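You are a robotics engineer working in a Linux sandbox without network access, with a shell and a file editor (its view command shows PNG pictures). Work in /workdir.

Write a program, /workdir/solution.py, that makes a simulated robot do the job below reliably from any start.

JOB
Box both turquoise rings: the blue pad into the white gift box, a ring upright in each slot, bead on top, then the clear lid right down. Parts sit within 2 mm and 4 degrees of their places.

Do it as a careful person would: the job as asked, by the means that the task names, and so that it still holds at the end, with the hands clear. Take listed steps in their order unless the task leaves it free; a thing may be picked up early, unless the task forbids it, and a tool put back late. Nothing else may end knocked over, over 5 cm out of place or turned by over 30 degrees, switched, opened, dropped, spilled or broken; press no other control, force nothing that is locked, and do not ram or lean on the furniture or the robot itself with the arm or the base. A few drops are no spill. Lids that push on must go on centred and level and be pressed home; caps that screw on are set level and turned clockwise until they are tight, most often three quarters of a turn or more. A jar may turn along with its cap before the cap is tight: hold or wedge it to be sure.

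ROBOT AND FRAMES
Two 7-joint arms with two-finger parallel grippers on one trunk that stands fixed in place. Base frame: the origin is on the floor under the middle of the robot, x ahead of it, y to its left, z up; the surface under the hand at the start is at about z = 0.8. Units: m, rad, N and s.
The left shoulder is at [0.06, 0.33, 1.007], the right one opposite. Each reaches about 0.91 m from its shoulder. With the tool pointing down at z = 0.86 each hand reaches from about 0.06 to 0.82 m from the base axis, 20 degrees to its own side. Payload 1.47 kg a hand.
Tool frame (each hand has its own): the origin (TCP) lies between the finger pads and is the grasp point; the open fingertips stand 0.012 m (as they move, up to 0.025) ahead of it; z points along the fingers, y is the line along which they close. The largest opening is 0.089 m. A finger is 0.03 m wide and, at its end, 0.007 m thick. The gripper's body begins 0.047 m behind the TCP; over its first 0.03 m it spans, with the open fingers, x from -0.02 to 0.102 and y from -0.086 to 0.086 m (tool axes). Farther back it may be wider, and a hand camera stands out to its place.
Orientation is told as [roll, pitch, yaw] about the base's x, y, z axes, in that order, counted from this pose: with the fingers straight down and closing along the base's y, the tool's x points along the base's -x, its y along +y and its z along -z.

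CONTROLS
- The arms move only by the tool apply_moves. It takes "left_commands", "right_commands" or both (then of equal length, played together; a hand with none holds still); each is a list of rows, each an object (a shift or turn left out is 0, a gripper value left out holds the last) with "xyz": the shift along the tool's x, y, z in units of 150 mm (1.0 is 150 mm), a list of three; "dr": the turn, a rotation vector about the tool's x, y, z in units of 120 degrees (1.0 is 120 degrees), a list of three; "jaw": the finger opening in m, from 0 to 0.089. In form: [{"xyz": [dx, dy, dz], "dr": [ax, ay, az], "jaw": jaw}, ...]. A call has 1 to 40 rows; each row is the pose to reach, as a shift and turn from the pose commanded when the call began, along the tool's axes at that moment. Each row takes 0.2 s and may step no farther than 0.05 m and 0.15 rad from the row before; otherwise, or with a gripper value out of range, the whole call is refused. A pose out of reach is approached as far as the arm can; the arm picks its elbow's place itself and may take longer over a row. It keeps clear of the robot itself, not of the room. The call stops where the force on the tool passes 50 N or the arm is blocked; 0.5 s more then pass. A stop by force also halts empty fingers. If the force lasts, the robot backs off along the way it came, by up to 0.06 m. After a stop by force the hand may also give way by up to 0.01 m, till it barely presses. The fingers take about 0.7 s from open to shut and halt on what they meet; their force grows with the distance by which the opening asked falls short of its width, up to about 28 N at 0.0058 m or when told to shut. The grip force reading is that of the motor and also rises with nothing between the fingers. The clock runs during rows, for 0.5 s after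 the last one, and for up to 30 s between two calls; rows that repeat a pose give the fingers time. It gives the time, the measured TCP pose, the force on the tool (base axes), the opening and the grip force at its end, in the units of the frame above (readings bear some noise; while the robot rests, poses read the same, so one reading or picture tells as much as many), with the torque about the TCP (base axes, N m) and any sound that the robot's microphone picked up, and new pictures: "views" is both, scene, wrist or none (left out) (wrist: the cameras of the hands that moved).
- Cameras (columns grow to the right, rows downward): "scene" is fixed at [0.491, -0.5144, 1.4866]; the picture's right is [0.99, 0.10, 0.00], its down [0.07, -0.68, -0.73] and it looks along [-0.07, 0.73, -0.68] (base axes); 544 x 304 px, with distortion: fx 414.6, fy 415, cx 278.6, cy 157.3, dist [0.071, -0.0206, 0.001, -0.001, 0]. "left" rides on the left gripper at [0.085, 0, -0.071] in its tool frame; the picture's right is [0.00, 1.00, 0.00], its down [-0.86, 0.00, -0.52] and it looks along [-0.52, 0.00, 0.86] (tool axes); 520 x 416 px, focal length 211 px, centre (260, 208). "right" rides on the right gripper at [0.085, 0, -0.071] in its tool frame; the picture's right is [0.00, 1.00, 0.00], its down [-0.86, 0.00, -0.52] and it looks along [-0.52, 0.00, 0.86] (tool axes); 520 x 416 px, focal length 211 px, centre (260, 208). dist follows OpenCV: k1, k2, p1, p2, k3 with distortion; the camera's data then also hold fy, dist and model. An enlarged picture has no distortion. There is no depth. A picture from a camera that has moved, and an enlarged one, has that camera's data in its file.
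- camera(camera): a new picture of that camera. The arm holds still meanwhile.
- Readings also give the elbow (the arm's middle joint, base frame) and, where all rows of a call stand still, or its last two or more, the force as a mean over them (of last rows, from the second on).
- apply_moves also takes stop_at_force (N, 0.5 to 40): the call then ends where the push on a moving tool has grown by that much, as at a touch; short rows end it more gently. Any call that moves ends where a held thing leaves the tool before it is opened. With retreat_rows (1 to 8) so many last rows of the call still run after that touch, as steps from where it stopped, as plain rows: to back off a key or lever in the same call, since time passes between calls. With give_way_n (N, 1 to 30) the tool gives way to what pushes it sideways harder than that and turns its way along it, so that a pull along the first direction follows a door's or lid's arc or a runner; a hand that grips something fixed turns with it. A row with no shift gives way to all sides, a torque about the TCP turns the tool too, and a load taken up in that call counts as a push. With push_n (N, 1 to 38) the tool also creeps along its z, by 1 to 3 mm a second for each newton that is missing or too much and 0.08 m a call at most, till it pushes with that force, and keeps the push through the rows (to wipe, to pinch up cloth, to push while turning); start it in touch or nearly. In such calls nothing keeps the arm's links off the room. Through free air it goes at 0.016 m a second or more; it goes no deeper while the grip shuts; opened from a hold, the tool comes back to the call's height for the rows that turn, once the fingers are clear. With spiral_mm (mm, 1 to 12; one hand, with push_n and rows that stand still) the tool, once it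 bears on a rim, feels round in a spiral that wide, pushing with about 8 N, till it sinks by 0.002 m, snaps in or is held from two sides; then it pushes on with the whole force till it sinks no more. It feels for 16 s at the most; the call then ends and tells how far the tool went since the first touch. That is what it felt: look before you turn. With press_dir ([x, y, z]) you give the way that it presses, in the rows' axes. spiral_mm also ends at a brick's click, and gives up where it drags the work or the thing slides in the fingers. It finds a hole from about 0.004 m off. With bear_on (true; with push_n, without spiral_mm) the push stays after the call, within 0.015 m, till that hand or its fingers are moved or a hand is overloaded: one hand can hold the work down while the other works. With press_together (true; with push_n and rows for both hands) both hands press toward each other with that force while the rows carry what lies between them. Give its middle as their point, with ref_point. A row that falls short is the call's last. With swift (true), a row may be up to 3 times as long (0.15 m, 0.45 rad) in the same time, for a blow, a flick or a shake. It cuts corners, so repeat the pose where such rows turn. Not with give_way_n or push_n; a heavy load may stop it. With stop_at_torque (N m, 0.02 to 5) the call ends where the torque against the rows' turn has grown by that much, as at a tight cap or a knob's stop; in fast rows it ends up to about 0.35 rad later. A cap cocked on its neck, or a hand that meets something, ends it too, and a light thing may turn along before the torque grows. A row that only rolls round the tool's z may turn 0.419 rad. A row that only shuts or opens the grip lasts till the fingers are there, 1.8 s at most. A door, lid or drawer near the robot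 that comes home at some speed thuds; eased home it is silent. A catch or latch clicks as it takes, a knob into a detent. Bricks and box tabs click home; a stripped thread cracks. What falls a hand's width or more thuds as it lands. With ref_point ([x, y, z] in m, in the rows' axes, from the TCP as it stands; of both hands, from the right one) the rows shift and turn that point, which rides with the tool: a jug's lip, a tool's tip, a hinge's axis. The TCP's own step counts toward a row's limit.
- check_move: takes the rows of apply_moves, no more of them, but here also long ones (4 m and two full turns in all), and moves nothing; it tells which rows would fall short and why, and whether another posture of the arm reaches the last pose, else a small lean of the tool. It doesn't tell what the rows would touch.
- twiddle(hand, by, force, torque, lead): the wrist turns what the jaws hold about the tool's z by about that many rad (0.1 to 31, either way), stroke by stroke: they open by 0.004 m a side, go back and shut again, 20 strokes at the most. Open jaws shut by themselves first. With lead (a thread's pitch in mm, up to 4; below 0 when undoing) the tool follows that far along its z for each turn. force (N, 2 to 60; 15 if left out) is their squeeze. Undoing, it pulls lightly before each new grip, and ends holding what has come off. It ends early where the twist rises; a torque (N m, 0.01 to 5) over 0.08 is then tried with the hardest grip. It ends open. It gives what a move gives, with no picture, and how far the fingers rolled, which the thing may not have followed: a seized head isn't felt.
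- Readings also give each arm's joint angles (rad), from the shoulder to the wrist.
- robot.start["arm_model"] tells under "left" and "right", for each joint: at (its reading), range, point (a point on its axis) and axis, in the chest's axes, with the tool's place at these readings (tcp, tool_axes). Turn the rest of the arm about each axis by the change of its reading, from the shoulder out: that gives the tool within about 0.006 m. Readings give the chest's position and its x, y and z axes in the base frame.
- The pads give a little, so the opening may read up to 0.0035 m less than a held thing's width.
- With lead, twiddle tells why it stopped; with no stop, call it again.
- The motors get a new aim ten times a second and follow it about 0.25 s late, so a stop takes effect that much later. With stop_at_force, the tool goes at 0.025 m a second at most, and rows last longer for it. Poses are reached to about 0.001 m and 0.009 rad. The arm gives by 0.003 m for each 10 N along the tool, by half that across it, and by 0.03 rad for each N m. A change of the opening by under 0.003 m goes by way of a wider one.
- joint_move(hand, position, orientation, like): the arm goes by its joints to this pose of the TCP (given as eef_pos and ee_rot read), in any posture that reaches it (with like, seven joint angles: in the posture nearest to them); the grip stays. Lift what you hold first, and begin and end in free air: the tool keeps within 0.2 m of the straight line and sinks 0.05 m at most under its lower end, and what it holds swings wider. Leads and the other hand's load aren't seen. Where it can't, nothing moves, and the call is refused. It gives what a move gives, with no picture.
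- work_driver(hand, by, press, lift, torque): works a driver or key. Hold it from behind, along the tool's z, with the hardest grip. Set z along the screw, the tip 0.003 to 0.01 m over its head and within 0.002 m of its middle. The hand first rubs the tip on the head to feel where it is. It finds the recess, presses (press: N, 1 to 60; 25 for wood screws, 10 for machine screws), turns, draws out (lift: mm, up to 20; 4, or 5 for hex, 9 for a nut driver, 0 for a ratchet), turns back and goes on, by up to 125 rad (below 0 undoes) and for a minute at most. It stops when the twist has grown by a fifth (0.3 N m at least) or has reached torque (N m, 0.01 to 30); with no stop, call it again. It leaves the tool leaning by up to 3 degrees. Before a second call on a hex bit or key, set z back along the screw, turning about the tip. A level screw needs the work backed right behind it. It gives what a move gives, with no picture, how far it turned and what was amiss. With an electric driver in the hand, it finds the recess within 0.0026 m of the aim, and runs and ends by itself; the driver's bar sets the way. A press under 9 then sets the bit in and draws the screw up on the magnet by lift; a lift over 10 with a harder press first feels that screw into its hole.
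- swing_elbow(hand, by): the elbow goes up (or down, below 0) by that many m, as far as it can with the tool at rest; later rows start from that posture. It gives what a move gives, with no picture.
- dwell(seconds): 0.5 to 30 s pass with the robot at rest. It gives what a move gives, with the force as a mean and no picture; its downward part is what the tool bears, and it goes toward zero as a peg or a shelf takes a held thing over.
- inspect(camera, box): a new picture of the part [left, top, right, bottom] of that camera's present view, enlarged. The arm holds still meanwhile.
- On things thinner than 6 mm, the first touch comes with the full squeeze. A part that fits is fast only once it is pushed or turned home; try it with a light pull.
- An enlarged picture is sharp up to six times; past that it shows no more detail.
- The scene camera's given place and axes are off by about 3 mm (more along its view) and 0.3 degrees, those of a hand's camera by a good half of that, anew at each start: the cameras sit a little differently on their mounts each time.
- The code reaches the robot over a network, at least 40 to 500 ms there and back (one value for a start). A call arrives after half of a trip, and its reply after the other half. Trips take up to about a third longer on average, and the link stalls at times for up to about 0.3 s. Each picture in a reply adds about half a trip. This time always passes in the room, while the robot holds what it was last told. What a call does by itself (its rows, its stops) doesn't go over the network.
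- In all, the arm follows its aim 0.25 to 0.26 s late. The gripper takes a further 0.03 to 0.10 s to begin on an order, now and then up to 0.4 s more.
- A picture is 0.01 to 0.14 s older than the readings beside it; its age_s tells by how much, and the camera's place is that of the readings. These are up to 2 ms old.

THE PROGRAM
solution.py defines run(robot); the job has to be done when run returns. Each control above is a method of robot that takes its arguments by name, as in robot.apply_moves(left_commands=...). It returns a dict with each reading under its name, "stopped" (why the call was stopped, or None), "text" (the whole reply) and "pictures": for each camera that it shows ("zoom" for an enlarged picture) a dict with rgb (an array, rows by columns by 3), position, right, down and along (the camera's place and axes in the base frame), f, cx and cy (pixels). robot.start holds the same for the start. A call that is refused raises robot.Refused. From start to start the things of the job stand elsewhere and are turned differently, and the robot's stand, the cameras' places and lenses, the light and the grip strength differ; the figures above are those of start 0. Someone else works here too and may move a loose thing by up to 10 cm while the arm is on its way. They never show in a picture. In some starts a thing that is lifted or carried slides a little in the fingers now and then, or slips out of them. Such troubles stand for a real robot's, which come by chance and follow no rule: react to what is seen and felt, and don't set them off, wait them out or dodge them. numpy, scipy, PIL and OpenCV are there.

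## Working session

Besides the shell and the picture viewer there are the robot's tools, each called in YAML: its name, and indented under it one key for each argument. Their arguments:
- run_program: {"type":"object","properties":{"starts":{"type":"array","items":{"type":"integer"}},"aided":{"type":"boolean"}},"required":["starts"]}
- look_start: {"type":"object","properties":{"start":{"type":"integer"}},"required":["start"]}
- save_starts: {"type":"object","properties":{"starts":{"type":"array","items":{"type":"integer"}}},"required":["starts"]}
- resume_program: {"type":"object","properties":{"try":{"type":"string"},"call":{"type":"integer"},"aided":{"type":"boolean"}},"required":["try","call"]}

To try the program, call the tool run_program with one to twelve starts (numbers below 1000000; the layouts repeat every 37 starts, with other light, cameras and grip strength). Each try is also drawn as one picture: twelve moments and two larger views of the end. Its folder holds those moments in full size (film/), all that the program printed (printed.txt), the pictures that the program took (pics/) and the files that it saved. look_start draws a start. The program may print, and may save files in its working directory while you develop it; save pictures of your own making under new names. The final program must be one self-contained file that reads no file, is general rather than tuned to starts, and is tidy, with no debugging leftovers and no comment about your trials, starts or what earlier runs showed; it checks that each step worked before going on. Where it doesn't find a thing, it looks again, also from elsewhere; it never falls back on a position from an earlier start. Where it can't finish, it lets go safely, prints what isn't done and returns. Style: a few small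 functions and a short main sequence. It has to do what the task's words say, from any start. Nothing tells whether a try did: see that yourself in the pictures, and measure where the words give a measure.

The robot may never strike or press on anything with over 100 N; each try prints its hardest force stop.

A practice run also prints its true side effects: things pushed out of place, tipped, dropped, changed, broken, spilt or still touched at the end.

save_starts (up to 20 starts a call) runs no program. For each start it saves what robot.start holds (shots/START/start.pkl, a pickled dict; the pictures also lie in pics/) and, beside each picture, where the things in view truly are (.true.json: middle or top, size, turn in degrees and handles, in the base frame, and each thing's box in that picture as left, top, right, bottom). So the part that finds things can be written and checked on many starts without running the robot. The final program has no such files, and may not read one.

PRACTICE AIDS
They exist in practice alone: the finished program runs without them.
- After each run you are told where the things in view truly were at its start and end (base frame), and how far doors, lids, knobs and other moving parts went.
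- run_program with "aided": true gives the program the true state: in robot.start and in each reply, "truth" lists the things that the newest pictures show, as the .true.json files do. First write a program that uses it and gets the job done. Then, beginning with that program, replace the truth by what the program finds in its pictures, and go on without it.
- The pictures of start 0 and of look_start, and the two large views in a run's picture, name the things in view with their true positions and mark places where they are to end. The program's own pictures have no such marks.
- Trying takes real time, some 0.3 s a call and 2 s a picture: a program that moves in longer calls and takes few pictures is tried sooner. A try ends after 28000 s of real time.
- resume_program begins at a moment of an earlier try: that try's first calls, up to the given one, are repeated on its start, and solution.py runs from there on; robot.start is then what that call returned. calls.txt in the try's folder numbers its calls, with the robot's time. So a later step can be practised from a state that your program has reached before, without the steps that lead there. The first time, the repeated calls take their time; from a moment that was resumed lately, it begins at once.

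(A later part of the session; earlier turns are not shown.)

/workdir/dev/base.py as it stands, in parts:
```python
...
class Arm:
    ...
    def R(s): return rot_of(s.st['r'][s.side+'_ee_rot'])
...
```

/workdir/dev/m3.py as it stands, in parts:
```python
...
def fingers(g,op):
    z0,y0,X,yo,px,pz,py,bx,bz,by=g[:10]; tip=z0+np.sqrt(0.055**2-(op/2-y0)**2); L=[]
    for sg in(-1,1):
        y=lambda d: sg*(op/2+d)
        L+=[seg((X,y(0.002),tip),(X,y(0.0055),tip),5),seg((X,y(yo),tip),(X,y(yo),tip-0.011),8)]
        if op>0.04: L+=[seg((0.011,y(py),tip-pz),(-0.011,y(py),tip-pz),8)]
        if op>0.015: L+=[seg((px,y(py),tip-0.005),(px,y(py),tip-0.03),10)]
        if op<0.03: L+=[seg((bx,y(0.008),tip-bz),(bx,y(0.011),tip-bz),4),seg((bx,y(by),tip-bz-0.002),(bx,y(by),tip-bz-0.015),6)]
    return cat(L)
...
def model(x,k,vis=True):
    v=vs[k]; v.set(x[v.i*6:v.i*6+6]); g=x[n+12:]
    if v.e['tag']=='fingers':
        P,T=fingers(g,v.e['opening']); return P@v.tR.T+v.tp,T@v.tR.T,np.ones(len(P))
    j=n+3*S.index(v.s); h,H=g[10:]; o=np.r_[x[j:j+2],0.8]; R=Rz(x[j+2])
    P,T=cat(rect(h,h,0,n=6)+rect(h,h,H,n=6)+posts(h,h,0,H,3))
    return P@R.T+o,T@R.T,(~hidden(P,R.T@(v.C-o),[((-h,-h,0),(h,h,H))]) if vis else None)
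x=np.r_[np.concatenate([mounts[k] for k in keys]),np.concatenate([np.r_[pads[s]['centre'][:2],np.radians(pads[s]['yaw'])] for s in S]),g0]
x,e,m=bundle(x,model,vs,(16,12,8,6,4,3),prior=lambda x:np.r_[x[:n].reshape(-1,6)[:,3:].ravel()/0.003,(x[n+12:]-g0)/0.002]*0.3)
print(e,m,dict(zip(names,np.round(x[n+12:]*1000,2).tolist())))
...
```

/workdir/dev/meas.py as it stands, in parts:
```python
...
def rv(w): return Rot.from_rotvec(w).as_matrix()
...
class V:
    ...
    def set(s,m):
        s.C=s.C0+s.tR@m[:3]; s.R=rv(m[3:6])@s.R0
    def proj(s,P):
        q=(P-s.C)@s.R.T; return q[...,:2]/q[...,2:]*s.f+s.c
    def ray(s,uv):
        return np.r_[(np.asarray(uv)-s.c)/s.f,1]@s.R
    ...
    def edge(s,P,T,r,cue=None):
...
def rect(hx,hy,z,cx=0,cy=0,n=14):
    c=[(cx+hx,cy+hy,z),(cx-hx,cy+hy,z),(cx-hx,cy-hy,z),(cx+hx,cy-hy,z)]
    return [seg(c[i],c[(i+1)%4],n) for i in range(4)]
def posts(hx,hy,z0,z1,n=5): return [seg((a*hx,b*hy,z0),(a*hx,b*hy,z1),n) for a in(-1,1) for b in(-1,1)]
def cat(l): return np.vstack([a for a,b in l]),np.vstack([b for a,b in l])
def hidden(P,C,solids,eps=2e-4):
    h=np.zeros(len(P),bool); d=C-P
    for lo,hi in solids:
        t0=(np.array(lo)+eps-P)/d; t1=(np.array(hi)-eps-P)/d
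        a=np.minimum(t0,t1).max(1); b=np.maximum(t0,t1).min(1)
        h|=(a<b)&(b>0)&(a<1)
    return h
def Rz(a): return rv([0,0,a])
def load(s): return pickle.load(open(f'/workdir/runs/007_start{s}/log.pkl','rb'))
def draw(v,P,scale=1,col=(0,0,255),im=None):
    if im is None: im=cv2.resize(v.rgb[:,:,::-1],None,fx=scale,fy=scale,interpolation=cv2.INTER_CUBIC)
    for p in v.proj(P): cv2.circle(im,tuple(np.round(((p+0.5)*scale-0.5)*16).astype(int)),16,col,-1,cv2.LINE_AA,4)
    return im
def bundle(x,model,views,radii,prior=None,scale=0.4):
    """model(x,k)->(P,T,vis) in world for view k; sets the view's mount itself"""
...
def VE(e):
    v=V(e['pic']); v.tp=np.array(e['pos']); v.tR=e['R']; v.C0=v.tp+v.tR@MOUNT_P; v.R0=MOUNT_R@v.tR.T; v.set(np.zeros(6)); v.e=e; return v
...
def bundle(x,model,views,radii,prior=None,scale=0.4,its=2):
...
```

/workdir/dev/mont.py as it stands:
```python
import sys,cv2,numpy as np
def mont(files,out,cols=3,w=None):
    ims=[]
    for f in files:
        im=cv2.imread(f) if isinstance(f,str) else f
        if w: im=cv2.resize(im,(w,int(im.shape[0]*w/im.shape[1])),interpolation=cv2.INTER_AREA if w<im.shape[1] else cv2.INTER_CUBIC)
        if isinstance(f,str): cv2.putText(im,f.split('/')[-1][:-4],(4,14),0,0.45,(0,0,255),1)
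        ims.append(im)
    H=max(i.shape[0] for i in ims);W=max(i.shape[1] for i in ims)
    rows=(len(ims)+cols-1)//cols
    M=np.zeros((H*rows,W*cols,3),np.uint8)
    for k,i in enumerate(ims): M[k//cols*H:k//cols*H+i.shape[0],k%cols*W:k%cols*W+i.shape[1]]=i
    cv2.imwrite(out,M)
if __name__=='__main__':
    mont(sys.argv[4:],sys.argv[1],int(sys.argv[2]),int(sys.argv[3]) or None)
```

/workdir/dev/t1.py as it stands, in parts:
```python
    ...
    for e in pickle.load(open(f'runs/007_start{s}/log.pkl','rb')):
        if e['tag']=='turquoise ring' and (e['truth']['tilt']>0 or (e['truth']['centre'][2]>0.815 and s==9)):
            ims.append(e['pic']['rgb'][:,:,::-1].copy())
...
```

```bash
cd /workdir; sed -i 's/g0=np.array.*/g0=np.array([-0.0307,0.009,0.015,0.006,-0.0144,0.0006,0.0,0.014,0.017,0.012,0.0222,0.0195])/; s/(x\[n+12:\]-g0)\/0.002\]/(x[n+12:]-g0)\/0.002,(x[n+14]-0.015)*1e7]/' dev/m3.py; cat >> dev/m3.py <<'E'
for k,v in enumerate(vs):
    if v.e['tag']=='fingers' and v.i in(0,1,3,5):
        P,T,vis=model(x,k); q,nn,w=v.edge(P,T,5); e=((v.proj(P)-q)*nn).sum(1)/v.f*110; op=v.e['opening']
        cnt=([5,8]+([8] if op>0.04 else [])+([10] if op>0.015 else [])+([4,6] if op<0.03 else []))*2
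        print(v.i,op,np.array([np.median(a) for a in np.split(e,np.cumsum(cnt)[:-1])]))
E
python3 dev/m3.py
```

```text
0.33518671989441606 3584 {'z0': -31.24, 'y0': 8.99, 'X': 15.0, 'yo': 7.15, 'px': -14.94, 'pz': -0.55, 'py': 0.02, 'bx': 13.55, 'bz': 16.4, 'by': 11.97, 'h': 22.1, 'H': 19.63}
(9, 'left') [-1.73  0.6   2.  ] [-0.29 -0.14  0.1 ]
(9, 'right') [-3.38  0.52  4.82] [-0.38 -0.26 -0.06]
(5, 'left') [-1.88  0.03 -0.9 ] [-0.49 -0.09  0.01]
(5, 'right') [-0.55 -0.34  2.46] [-0.31  0.24  0.13]
(24, 'left') [ 0.65  0.41 -2.09] [-0.33 -0.19 -0.04]
(24, 'right') [ 1.51  0.8  -3.4 ] [-0.24 -0.08 -0.15]
(4, 'right') [-0.15 -1.49 -3.48] [-0.25  0.35 -0.04]
0 0.0001 [ 0.03  0.01  0.02  0.11 -0.03  0.1   0.15 -0.04]
0 0.0199 [-0.06  0.02 -0.04  0.    0.01  0.06 -0.09  0.    0.15  0.07]
0 0.0446 [-0.07 -0.16 -0.16 -0.15  0.03  0.13  0.13  0.13]
0 0.0603 [-0.02  0.19  0.22  0.21  0.08 -0.2  -0.26 -0.24]
0 0.0749 [ 0.03 -0.01  0.02  0.01 -0.02  0.01 -0.09 -0.1 ]
0 0.0885 [ 0.21 -0.19 -0.23 -0.13 -0.15  0.22  0.15  0.04]
1 0.0 [ 0.08  0.01 -0.14  0.03 -0.09 -0.02 -0.01  0.01]
1 0.0198 [-0.02 -0.04 -0.08 -0.21 -0.07 -0.01 -0.    0.08  0.    0.1 ]
1 0.0447 [ 0.05 -0.15 -0.09 -0.11 -0.    0.13  0.15  0.12]
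1 0.0601 [ 0.02  0.03  0.14  0.12  0.02 -0.06 -0.07 -0.11]
1 0.0749 [ 0.01 -0.12  0.03  0.01 -0.12  0.03  0.02 -0.03]
1 0.0891 [-0.02 -0.03  0.19  0.13  0.08 -0.05 -0.13 -0.15]
3 0.0 [ 0.1  -0.02 -0.18 -0.02 -0.1  -0.09  0.05  0.01]
3 0.0201 [-0.03  0.2   0.07 -0.22  0.02 -0.02 -0.14 -0.06  0.06 -0.07]
3 0.0448 [ 0.    0.   -0.05 -0.06 -0.04  0.05  0.12  0.09]
3 0.0599 [ 0.04  0.03  0.03  0.01 -0.1  -0.01  0.04  0.01]
3 0.0748 [ 0.1  -0.06 -0.04 -0.04 -0.13  0.04  0.09  0.03]
3 0.0888 [ 0.14 -0.1  -0.03 -0.02 -0.16  0.06  0.08 -0.01]
5 0.0 [ 0.03  0.05 -0.01  0.01 -0.03  0.22 -0.12  0.06]
5 0.02 [-0.08  0.1   0.   -0.04 -0.01  0.06 -0.15 -0.05 -0.09  0.07]
5 0.0447 [-0.03 -0.07 -0.04 -0.09 -0.    0.02  0.08  0.09]
5 0.0599 [ 0.01  0.04  0.08  0.04  0.07 -0.08 -0.06 -0.04]
5 0.0748 [-0.04 -0.03  0.02 -0.    0.07 -0.04 -0.04 -0.03]
5 0.0885 [ 0.09 -0.18 -0.13 -0.11 -0.14  0.07  0.1   0.07]
```

```bash
cd /workdir; sed -i 's/g0=np.array.*/g0=np.array([-0.031,0.009,0.0155,0.0059,-0.0144,0.0006,0.0,0.014,0.0165,0.012,0.0222,0.0195])/; s/,(x\[n+14\]-0.015)\*1e7\]/,(x[n+15]-0.0059)*1e4]/; s/(16,12,8,6,4,3)/(12,8,6,4,3,3)/; s/ravel()\/0.003/ravel()\/0.0005/' dev/m3.py; python3 dev/m3.py | head -22;  python3 - <<'E'
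import cv2
im=cv2.imread('/workdir/view/a.png'); cv2.imwrite('/workdir/view/a.png',im[:416])
E
```

```text
0.3441289067268394 3676 {'z0': -34.27, 'y0': 9.37, 'X': 17.57, 'yo': 5.91, 'px': -14.38, 'pz': -3.14, 'py': -0.01, 'bx': 13.92, 'bz': 13.35, 'by': 11.99, 'h': 22.16, 'H': 19.45}
(9, 'left') [-0.74  0.79  2.32] [ 0.1  -0.05  0.06]
(9, 'right') [-2.49  0.61  5.1 ] [-0.05 -0.21 -0.06]
(5, 'left') [-0.93  0.11 -0.52] [-0.12 -0.05  0.01]
(5, 'right') [ 0.29 -0.46  2.77] [0.01 0.19 0.15]
(24, 'left') [ 1.52  0.49 -1.77] [-0.01 -0.15 -0.04]
(24, 'right') [ 2.33  0.8  -3.07] [ 0.07 -0.08 -0.14]
(4, 'right') [ 0.7  -1.86 -3.08] [0.07 0.19 0.  ]
0 0.0001 [ 0.    0.06  0.01  0.12 -0.01 -0.06  0.15 -0.01]
0 0.0199 [-0.05 -0.66 -0.08  0.05 -0.    0.04  0.67  0.    0.11  0.12]
0 0.0446 [ 0.01 -0.46 -0.16 -0.2  -0.06  0.47  0.1   0.12]
0 0.0603 [-0.01  0.13  0.19  0.17  0.   -0.1  -0.27 -0.26]
0 0.0749 [-0.01  0.08 -0.04 -0.03  0.01 -0.13 -0.08 -0.11]
0 0.0885 [ 0.09  0.1  -0.34 -0.19 -0.04 -0.11  0.2   0.03]
1 0.0 [ 0.03  0.01 -0.18  0.04 -0.03  0.    0.01  0.03]
1 0.0198 [-0.02 -0.7  -0.1  -0.18 -0.09 -0.01  0.7   0.1  -0.02  0.14]
1 0.0447 [ 0.06 -0.43 -0.08 -0.12 -0.02  0.44  0.13  0.12]
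1 0.0601 [ 0.02 -0.03  0.14  0.1   0.06  0.02 -0.09 -0.11]
1 0.0749 [-0.05  0.05 -0.02 -0.02 -0.04 -0.11  0.03 -0.03]
1 0.0891 [-0.15  0.35  0.1   0.1   0.23 -0.4  -0.08 -0.14]
3 0.0 [ 0.04  0.03 -0.17 -0.04 -0.04  0.    0.05 -0.02]
3 0.0201 [-0.05 -0.54  0.05 -0.15  0.   -0.01  0.54 -0.03 -0.   -0.09]
```

View /workdir/view/a.png

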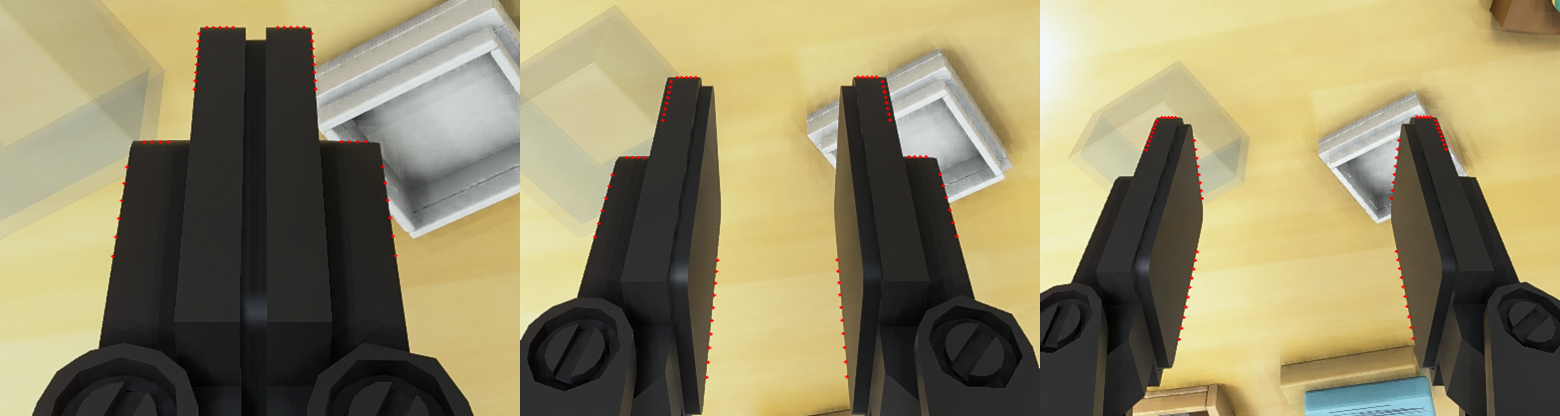

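```bash
cd /workdir; sed -i 's/g0=np.array.*/g0=np.array([-0.031,0.009,0.0155,0.007,-0.0144,0.0006,0.0,0.014,0.0165,0.012,0.0222,0.0195])/; s/,(x\[n+15\]-0.0059)\*1e4\]/]/; s/if e\[.side.\]==side and/if e["opening"]>0.01 and e["side"]==side and/; s/y(0.002),tip),(X,y(0.0055)/y(0.003),tip),(X,y(0.006)/' dev/m3.py; python3 dev/m3.py | head -20
cat > dev/m4.py <<'E'
exec(open('/workdir/dev/meas.py').read())
mounts=pickle.load(open('dev/mounts2.pkl','rb'))
def group(name):
    G=[]
    for s in (9,5,24,4):
        es=[e for e in load(s) if e['tag']==name and (s,e['side']) in mounts]
        if es and not(s==5 and name=='gift box'):
            vs=[VE(e) for e in es]
            for v in vs: v.set(mounts[s,v.e['side']])
            G.append(vs)
    return G
def run(name,shape,g0,radii,transparent=False):
    G=group(name); vs=[v for g in G for v in g]
    for i,g in enumerate(G):
        for v in g: v.i=i
    n=3*len(G)
    def model(x,k,vis=True):
        v=vs[k]; L,solids=shape(x[n:]); P,T=cat(L); o=np.r_[x[3*v.i:3*v.i+2],0.8]; R=Rz(x[3*v.i+2])
        return P@R.T+o,T@R.T,(~hidden(P,R.T@(v.C-o),solids) if vis else None)
    x=np.r_[np.concatenate([np.r_[g[0].e['truth']['centre'][:2],np.radians(g[0].e['truth']['yaw'])] for g in G]),np.array(g0)/1000]
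    x,e,m=bundle(x,model,vs,radii,prior=lambda x:(x[n:]-np.array(g0)/1000)/0.003)
    print(name,e,m,x[n:]*1000); print('   ',[(x[3*i:3*i+2]*1000,np.degrees(x[3*i+2]).round(2),g[0].e['truth']['centre'],g[0].e['truth']['yaw']) for i,g in enumerate(G)])
    return [draw(v,(lambda m:m[0][m[2]])(model(x,k))) for k,v in enumerate(vs)]
def box(g):
    h,H1,n,H2,i,F=g
    sol=[((-h,-h,0),(h,h,F))]
    for a,b,Z in((h,i,H1),(n,i,H2)): sol+=[((b,-a,0),(a,a,Z)),((-a,-a,0),(-b,a,Z)),((-a,b,0),(a,a,Z)),((-a,-a,0),(a,-b,Z))]
    return rect(h,h,0)+rect(h,h,H1)+rect(n,n,H2)+rect(i,i,H2)+rect(i,i,F)+posts(h,h,0,H1,3),sol
def lid(g):
    h,H=g
    return rect(h,h,0)+rect(h,h,H)+posts(h,h,0,H),[((-h,-h,0),(h,h,H))]
def holder(g):
    a,b,H,sl,sw,sy=g
    return rect(a,b,0)+rect(a,b,H)+posts(a,b,0,H)+rect(sl,sw,H,0,sy,6)+rect(sl,sw,H,0,-sy,6),[((-a,-b,0),(a,b,H))]
def pad(g):
    a,H,sl,sw,sy=g
    return rect(a,a,0)+rect(a,a,H)+posts(a,a,0,H)+rect(sl,sw,H,0,sy,8)+rect(sl,sw,H,0,-sy,8),[((-a,-a,0),(a,a,H))]
if __name__=='__main__':
    a=run('gift box',box,[29,11,26,19,23,2],(6,4,3,3))
    b=run('clear lid',lid,[29,35],(8,6,4,3))
    c=run('ring holder',holder,[19,42,18,10,2.2,21],(8,6,4,3))
    d=run('slotted pad',pad,[22.2,19.5,10,2.2,10.5],(8,6,4,3))
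    mont([a[0],a[1],b[0],c[0],d[0],d[5]],'view/a.png',3)
E
python3 dev/m4.py
```

```text
0.28127318620681885 3358 {'z0': -31.92, 'y0': 8.98, 'X': 15.85, 'yo': 6.93, 'px': -14.45, 'pz': -1.05, 'py': 0.01, 'bx': 8.11, 'bz': 9.31, 'by': 13.8, 'h': 22.16, 'H': 19.45}
(9, 'left') [-0.92  0.96  2.37] [0.03 0.02 0.05]
(9, 'right') [-2.53  0.86  5.16] [-0.05 -0.1  -0.09]
(5, 'left') [-1.04  0.16 -0.61] [-0.17 -0.03  0.01]
(5, 'right') [ 0.39 -0.62  2.86] [0.06 0.12 0.16]
(24, 'left') [ 1.5   0.66 -1.78] [-0.02 -0.08 -0.06]
(24, 'right') [ 2.36  1.02 -3.11] [ 0.07  0.01 -0.16]
(4, 'right') [ 0.63 -2.22 -3.25] [0.02 0.04 0.04]
0 0.0199 [-0.02 -0.02 -0.03  0.03 -0.    0.03  0.03  0.    0.05  0.06]
0 0.0446 [ 0.   -0.12 -0.14 -0.14 -0.06  0.15  0.11  0.12]
0 0.0603 [-0.02  0.27  0.23  0.21  0.01 -0.23 -0.29 -0.27]
0 0.0749 [-0.    0.08  0.02  0.01  0.01 -0.08 -0.13 -0.12]
0 0.0885 [ 0.13 -0.05 -0.21 -0.14 -0.05  0.05  0.07  0.03]
1 0.0198 [ 0.01 -0.09 -0.06 -0.07 -0.12 -0.04  0.14  0.12 -0.1   0.18]
1 0.0447 [ 0.05 -0.12 -0.07 -0.09 -0.02  0.18  0.15  0.14]
1 0.0601 [ 0.02  0.09  0.15  0.14  0.05 -0.08 -0.07 -0.09]
1 0.0749 [-0.04 -0.01  0.03  0.02 -0.07  0.04  0.02 -0.01]
1 0.0891 [-0.14  0.09  0.2   0.12  0.08 -0.11 -0.15 -0.13]
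3 0.0201 [-0.02  0.06  0.04 -0.02  0.01 -0.03 -0.08 -0.04 -0.03 -0.08]
3 0.0448 [ 0.01 -0.05 -0.07 -0.07 -0.03  0.04  0.12  0.09]
gift box 0.5569649897515754 2598 [28.83 11.75 25.42 18.35 22.77  3.84]
    [(array([ 584.03, -171.35]), np.float64(-68.1), [0.584, -0.171, 0.809], -68.0), (array([675.09, -56.  ]), np.float64(-97.39), [0.675, -0.056, 0.809], -97.0), (array([ 586.16, -129.93]), np.float64(-2.81), [0.586, -0.13, 0.809], -3.0)]
clear lid 0.4019094556570101 1297 [28.82 34.58]
    [(array([ 542.47, -281.36]), np.float64(112.08), [0.542, -0.281, 0.817], 112.0), (array([ 449.16, -176.18]), np.float64(168.64), [0.449, -0.176, 0.817], 169.0), (array([ 505.07, -192.02]), np.float64(26.66), [0.505, -0.192, 0.817], 27.0), (array([ 465.06, -104.05]), np.float64(-131.12), [0.465, -0.104, 0.817], -131.0)]
ring holder 0.5965884327888558 1092 [18.75 41.57 17.82 10.51  2.52 20.89]
    [(array([474.86, -86.47]), np.float64(-109.04), [0.475, -0.086, 0.809], -109.0), (array([496.45, -26.92]), np.float64(-99.53), [0.496, -0.027, 0.809], -100.0), (array([560.8 , -46.11]), np.float64(-110.26), [0.561, -0.046, 0.809], -110.0), (array([524.61, -23.99]), np.float64(-97.29), [0.525, -0.024, 0.809], -97.0)]
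slotted pad 0.5341395474970333 4351 [22.17 19.35 10.57  2.42 10.44]
    [(array([655.13, -12.52]), np.float64(11.52), [0.655, -0.012, 0.81], 12.0), (array([452.17,  57.96]), np.float64(99.31), [0.452, 0.058, 0.81], 99.0), (array([576.51, 104.88]), np.float64(77.13), [0.576, 0.105, 0.81], 77.0), (array([667.68,  -9.63]), np.float64(-119.79), [0.668, -0.01, 0.81], -120.0)]
```

View /workdir/view/a.png

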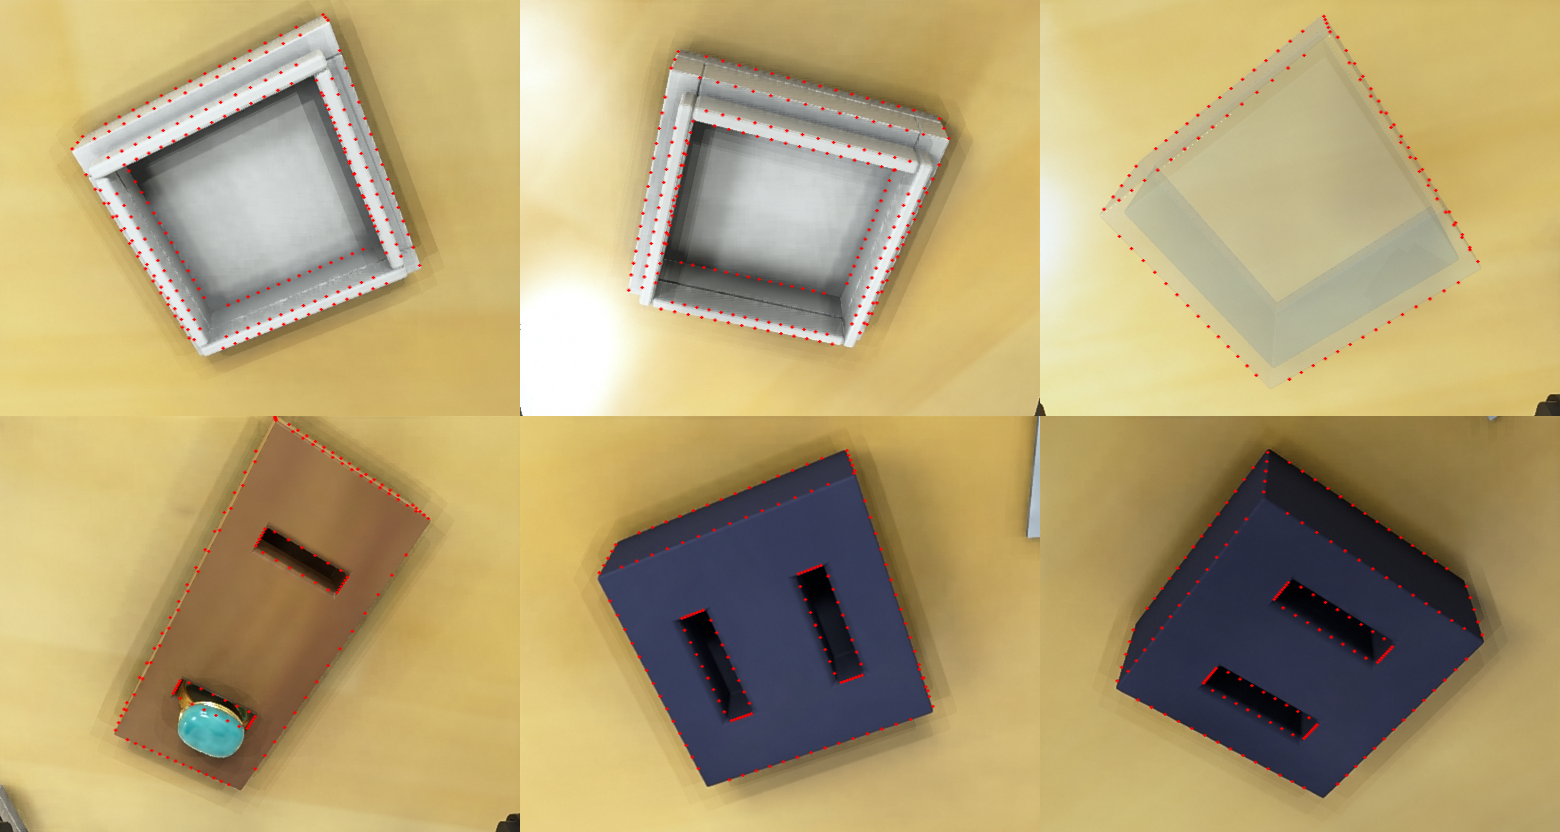

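```bash
cd /workdir; cat > dev/m5.py <<'E'
exec(open('/workdir/dev/meas.py').read())
mounts=pickle.load(open('dev/mounts2.pkl','rb'))
def unit(v): return v/np.linalg.norm(v,axis=-1,keepdims=True)
def support(N,half,p):
    q=p/(p-1); a=np.abs(N*half); return half*np.sign(N)*a**(q-1)/(a**q).sum(-1,keepdims=True)**(1/p)
def ring_outline(g,C):
    rm,hr,hw,bz,a,b,c,p=g; p=p*1000; half=np.array([a,b,c]); B=np.array([0,0,bz])
    d=unit(C-B); e1=unit(np.cross(d,[0.3,0.5,0.81])); e2=np.cross(d,e1); t=np.linspace(0,2*np.pi,40,endpoint=False)[:,None]
    N=np.cos(t)*e1+np.sin(t)*e2; Pb=B+support(N,half,p); Tb=np.cross(d,N)
    t=np.radians(np.linspace(40,320,36))[:,None]; rad=np.c_[np.sin(t),0*t,np.cos(t)]; T=np.c_[np.cos(t),0*t,-np.sin(t)]
    N=unit(np.cross(T,C-rad*rm)); s=support(np.c_[(N*rad).sum(1),N[:,1]],np.array([hr,hw]),3.0); o=s[:,:1]*rad+s[:,1:]*[0,1,0]
    P=np.vstack([rad*rm+o,rad*rm-o]); T=np.vstack([T,T])
    q=(P-B)/(half+0.0012); dd=unit((C-P)/(half+0.0012)); k=np.maximum(-(q*dd).sum(1),0); vis=np.linalg.norm(q+k[:,None]*dd,axis=1)>1.08
    return np.vstack([Pb,P]),np.vstack([Tb,T]),np.r_[np.ones(40),vis]
g0=np.array([9.2,0.8,1.6,13,7.4,5.3,3.0,2.6])/1000
G=[]
for s in (9,5,24,4):
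    es=[e for e in load(s) if e['tag']=='turquoise ring' and (s,e['side']) in mounts]
    for i in range(0,len(es),4):
        vs=[VE(e) for e in es[i:i+4]]
        for v in vs: v.set(mounts[s,v.e['side']])
        G.append(vs)
def turq(rgb):
    r,g,b=np.moveaxis(rgb.astype(np.float32),-1,0); return (np.minimum(g,b)-r)/(g+20)
init=[]
for vs in G:
    A=np.zeros((3,3)); y=np.zeros(3)
    for v in vs:
        m=turq(v.img)>0.12; uv=np.argwhere(m).mean(0)[::-1]; d=unit(v.ray(uv)); M=np.eye(3)-np.outer(d,d); A+=M; y+=M@v.C
    B=np.linalg.solve(A,y); t=vs[0].e['truth']; best=None
    for sg in (1,-1):
        R=Rz(np.radians(t['yaw']))@rv([sg*np.radians(t['tilt']),0,0]); o=B-R@[0,0,0.013]
        if t['tilt']==20: R=Rz(np.radians(t['yaw']-5))@rv([sg*np.radians(t['tilt']),0,0]); o=B-R@[0,0,0.013]
        dd=np.linalg.norm(o+R@[0,0,0.003]-t['centre'])
        if best is None or dd<best[0]: best=(dd,o,R)
    print(t['centre'],t['yaw'],t['tilt'],B*1000,best[0]*1000); init.append(best)
vs=[]
for i,g in enumerate(G):
    for v in g: v.i=i; vs.append(v)
n=6*len(G)
def model(x,k,vis=True):
    v=vs[k]; o=init[v.i][1]+x[6*v.i:6*v.i+3]; R=rv(x[6*v.i+3:6*v.i+6])@init[v.i][2]
    P,T,vi=ring_outline(x[n:],R.T@(v.C-o)); P=P@R.T+o
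    if init[v.i][1][2]>0.815: vi=vi*(P[:,2]>0.8185)
    return P,T@R.T,vi
for v in vs:
    v.cimg=v.img; v.timg=np.repeat(np.clip(turq(v.img),-0.1,0.3)[...,None]*200,3,2).astype(np.float32)
    def edge(P,T,r,v=v):
        v.img=v.timg; a=V.edge(v,P[:40],T[:40],r); v.img=v.cimg; b=V.edge(v,P[40:],T[40:],min(r,6)); return [np.concatenate(z) for z in zip(a,b)]
    v.edge=edge
x=np.r_[np.zeros(n),g0]
x,e,m=bundle(x,model,vs,(10,8,6,4,4,3),prior=lambda x:(x[n:]-g0)/0.0003,scale=1)
print(e,m,x[n:]*1000)
for i,g in enumerate(G):
    o=init[i][1]+x[6*i:6*i+3]; R=rv(x[6*i+3:6*i+6])@init[i][2]; print(o*1000,Rot.from_matrix(R).as_euler('ZYX',degrees=True),g[0].e['truth']['yaw'],g[0].e['truth']['tilt'])
mont([draw(v,(lambda m:m[0][m[2]>0])(model(x,k)))[60:360,90:430] for k,v in enumerate(vs) if k in(0,1,4,5,8,9,10,11,13,14,16,20)],'view/a.png',4)
E
python3 dev/m5.py
```

```text
[0.424, -0.16, 0.804] -4.0 81 [ 424.07 -150.76  806.36] 1.182829241837879
[0.495, -0.093, 0.82] -109.0 0 [494.83 -93.26 829.14] 0.9103269792685551
[0.416, -0.106, 0.813] -130.0 0 [ 416.46 -105.46  822.38] 0.9459900525496798
[0.513, -0.006, 0.813] 175.0 20 [511.27  -8.5  822.21] 1.436683017775582
[0.51, 0.071, 0.813] -161.0 0 [509.99  70.84 822.75] 0.29376961858496287
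[0.609, -0.026, 0.804] -82.0 81 [618.95 -25.04 807.74] 2.218799442780307
[0.545, -0.027, 0.82] -97.0 0 [545.28 -26.52 829.54] 0.7268075791635409
0.907706506550308 2173 [ 9.17  0.53  1.43 12.82  7.46  5.51  2.53  2.78]
[ 423.63 -163.25  803.47] [ -3.54  -1.38 -80.76] -4.0 81
[495.22 -93.48 816.72] [-109.23   -0.26    2.25] -109.0 0
[ 416.59 -105.34  809.68] [-132.06    0.73    0.04] -130.0 0
[512.69  -4.12 810.33] [169.71   3.12 -20.94] 175.0 20
[510.07  70.8  810.02] [-161.71    0.41    0.02] -161.0 0
[606.5  -26.99 803.65] [-82.94  -0.5  -80.  ] -82.0 81
[545.53 -26.76 816.9 ] [-97.48  -0.61   1.14] -97.0 0
```

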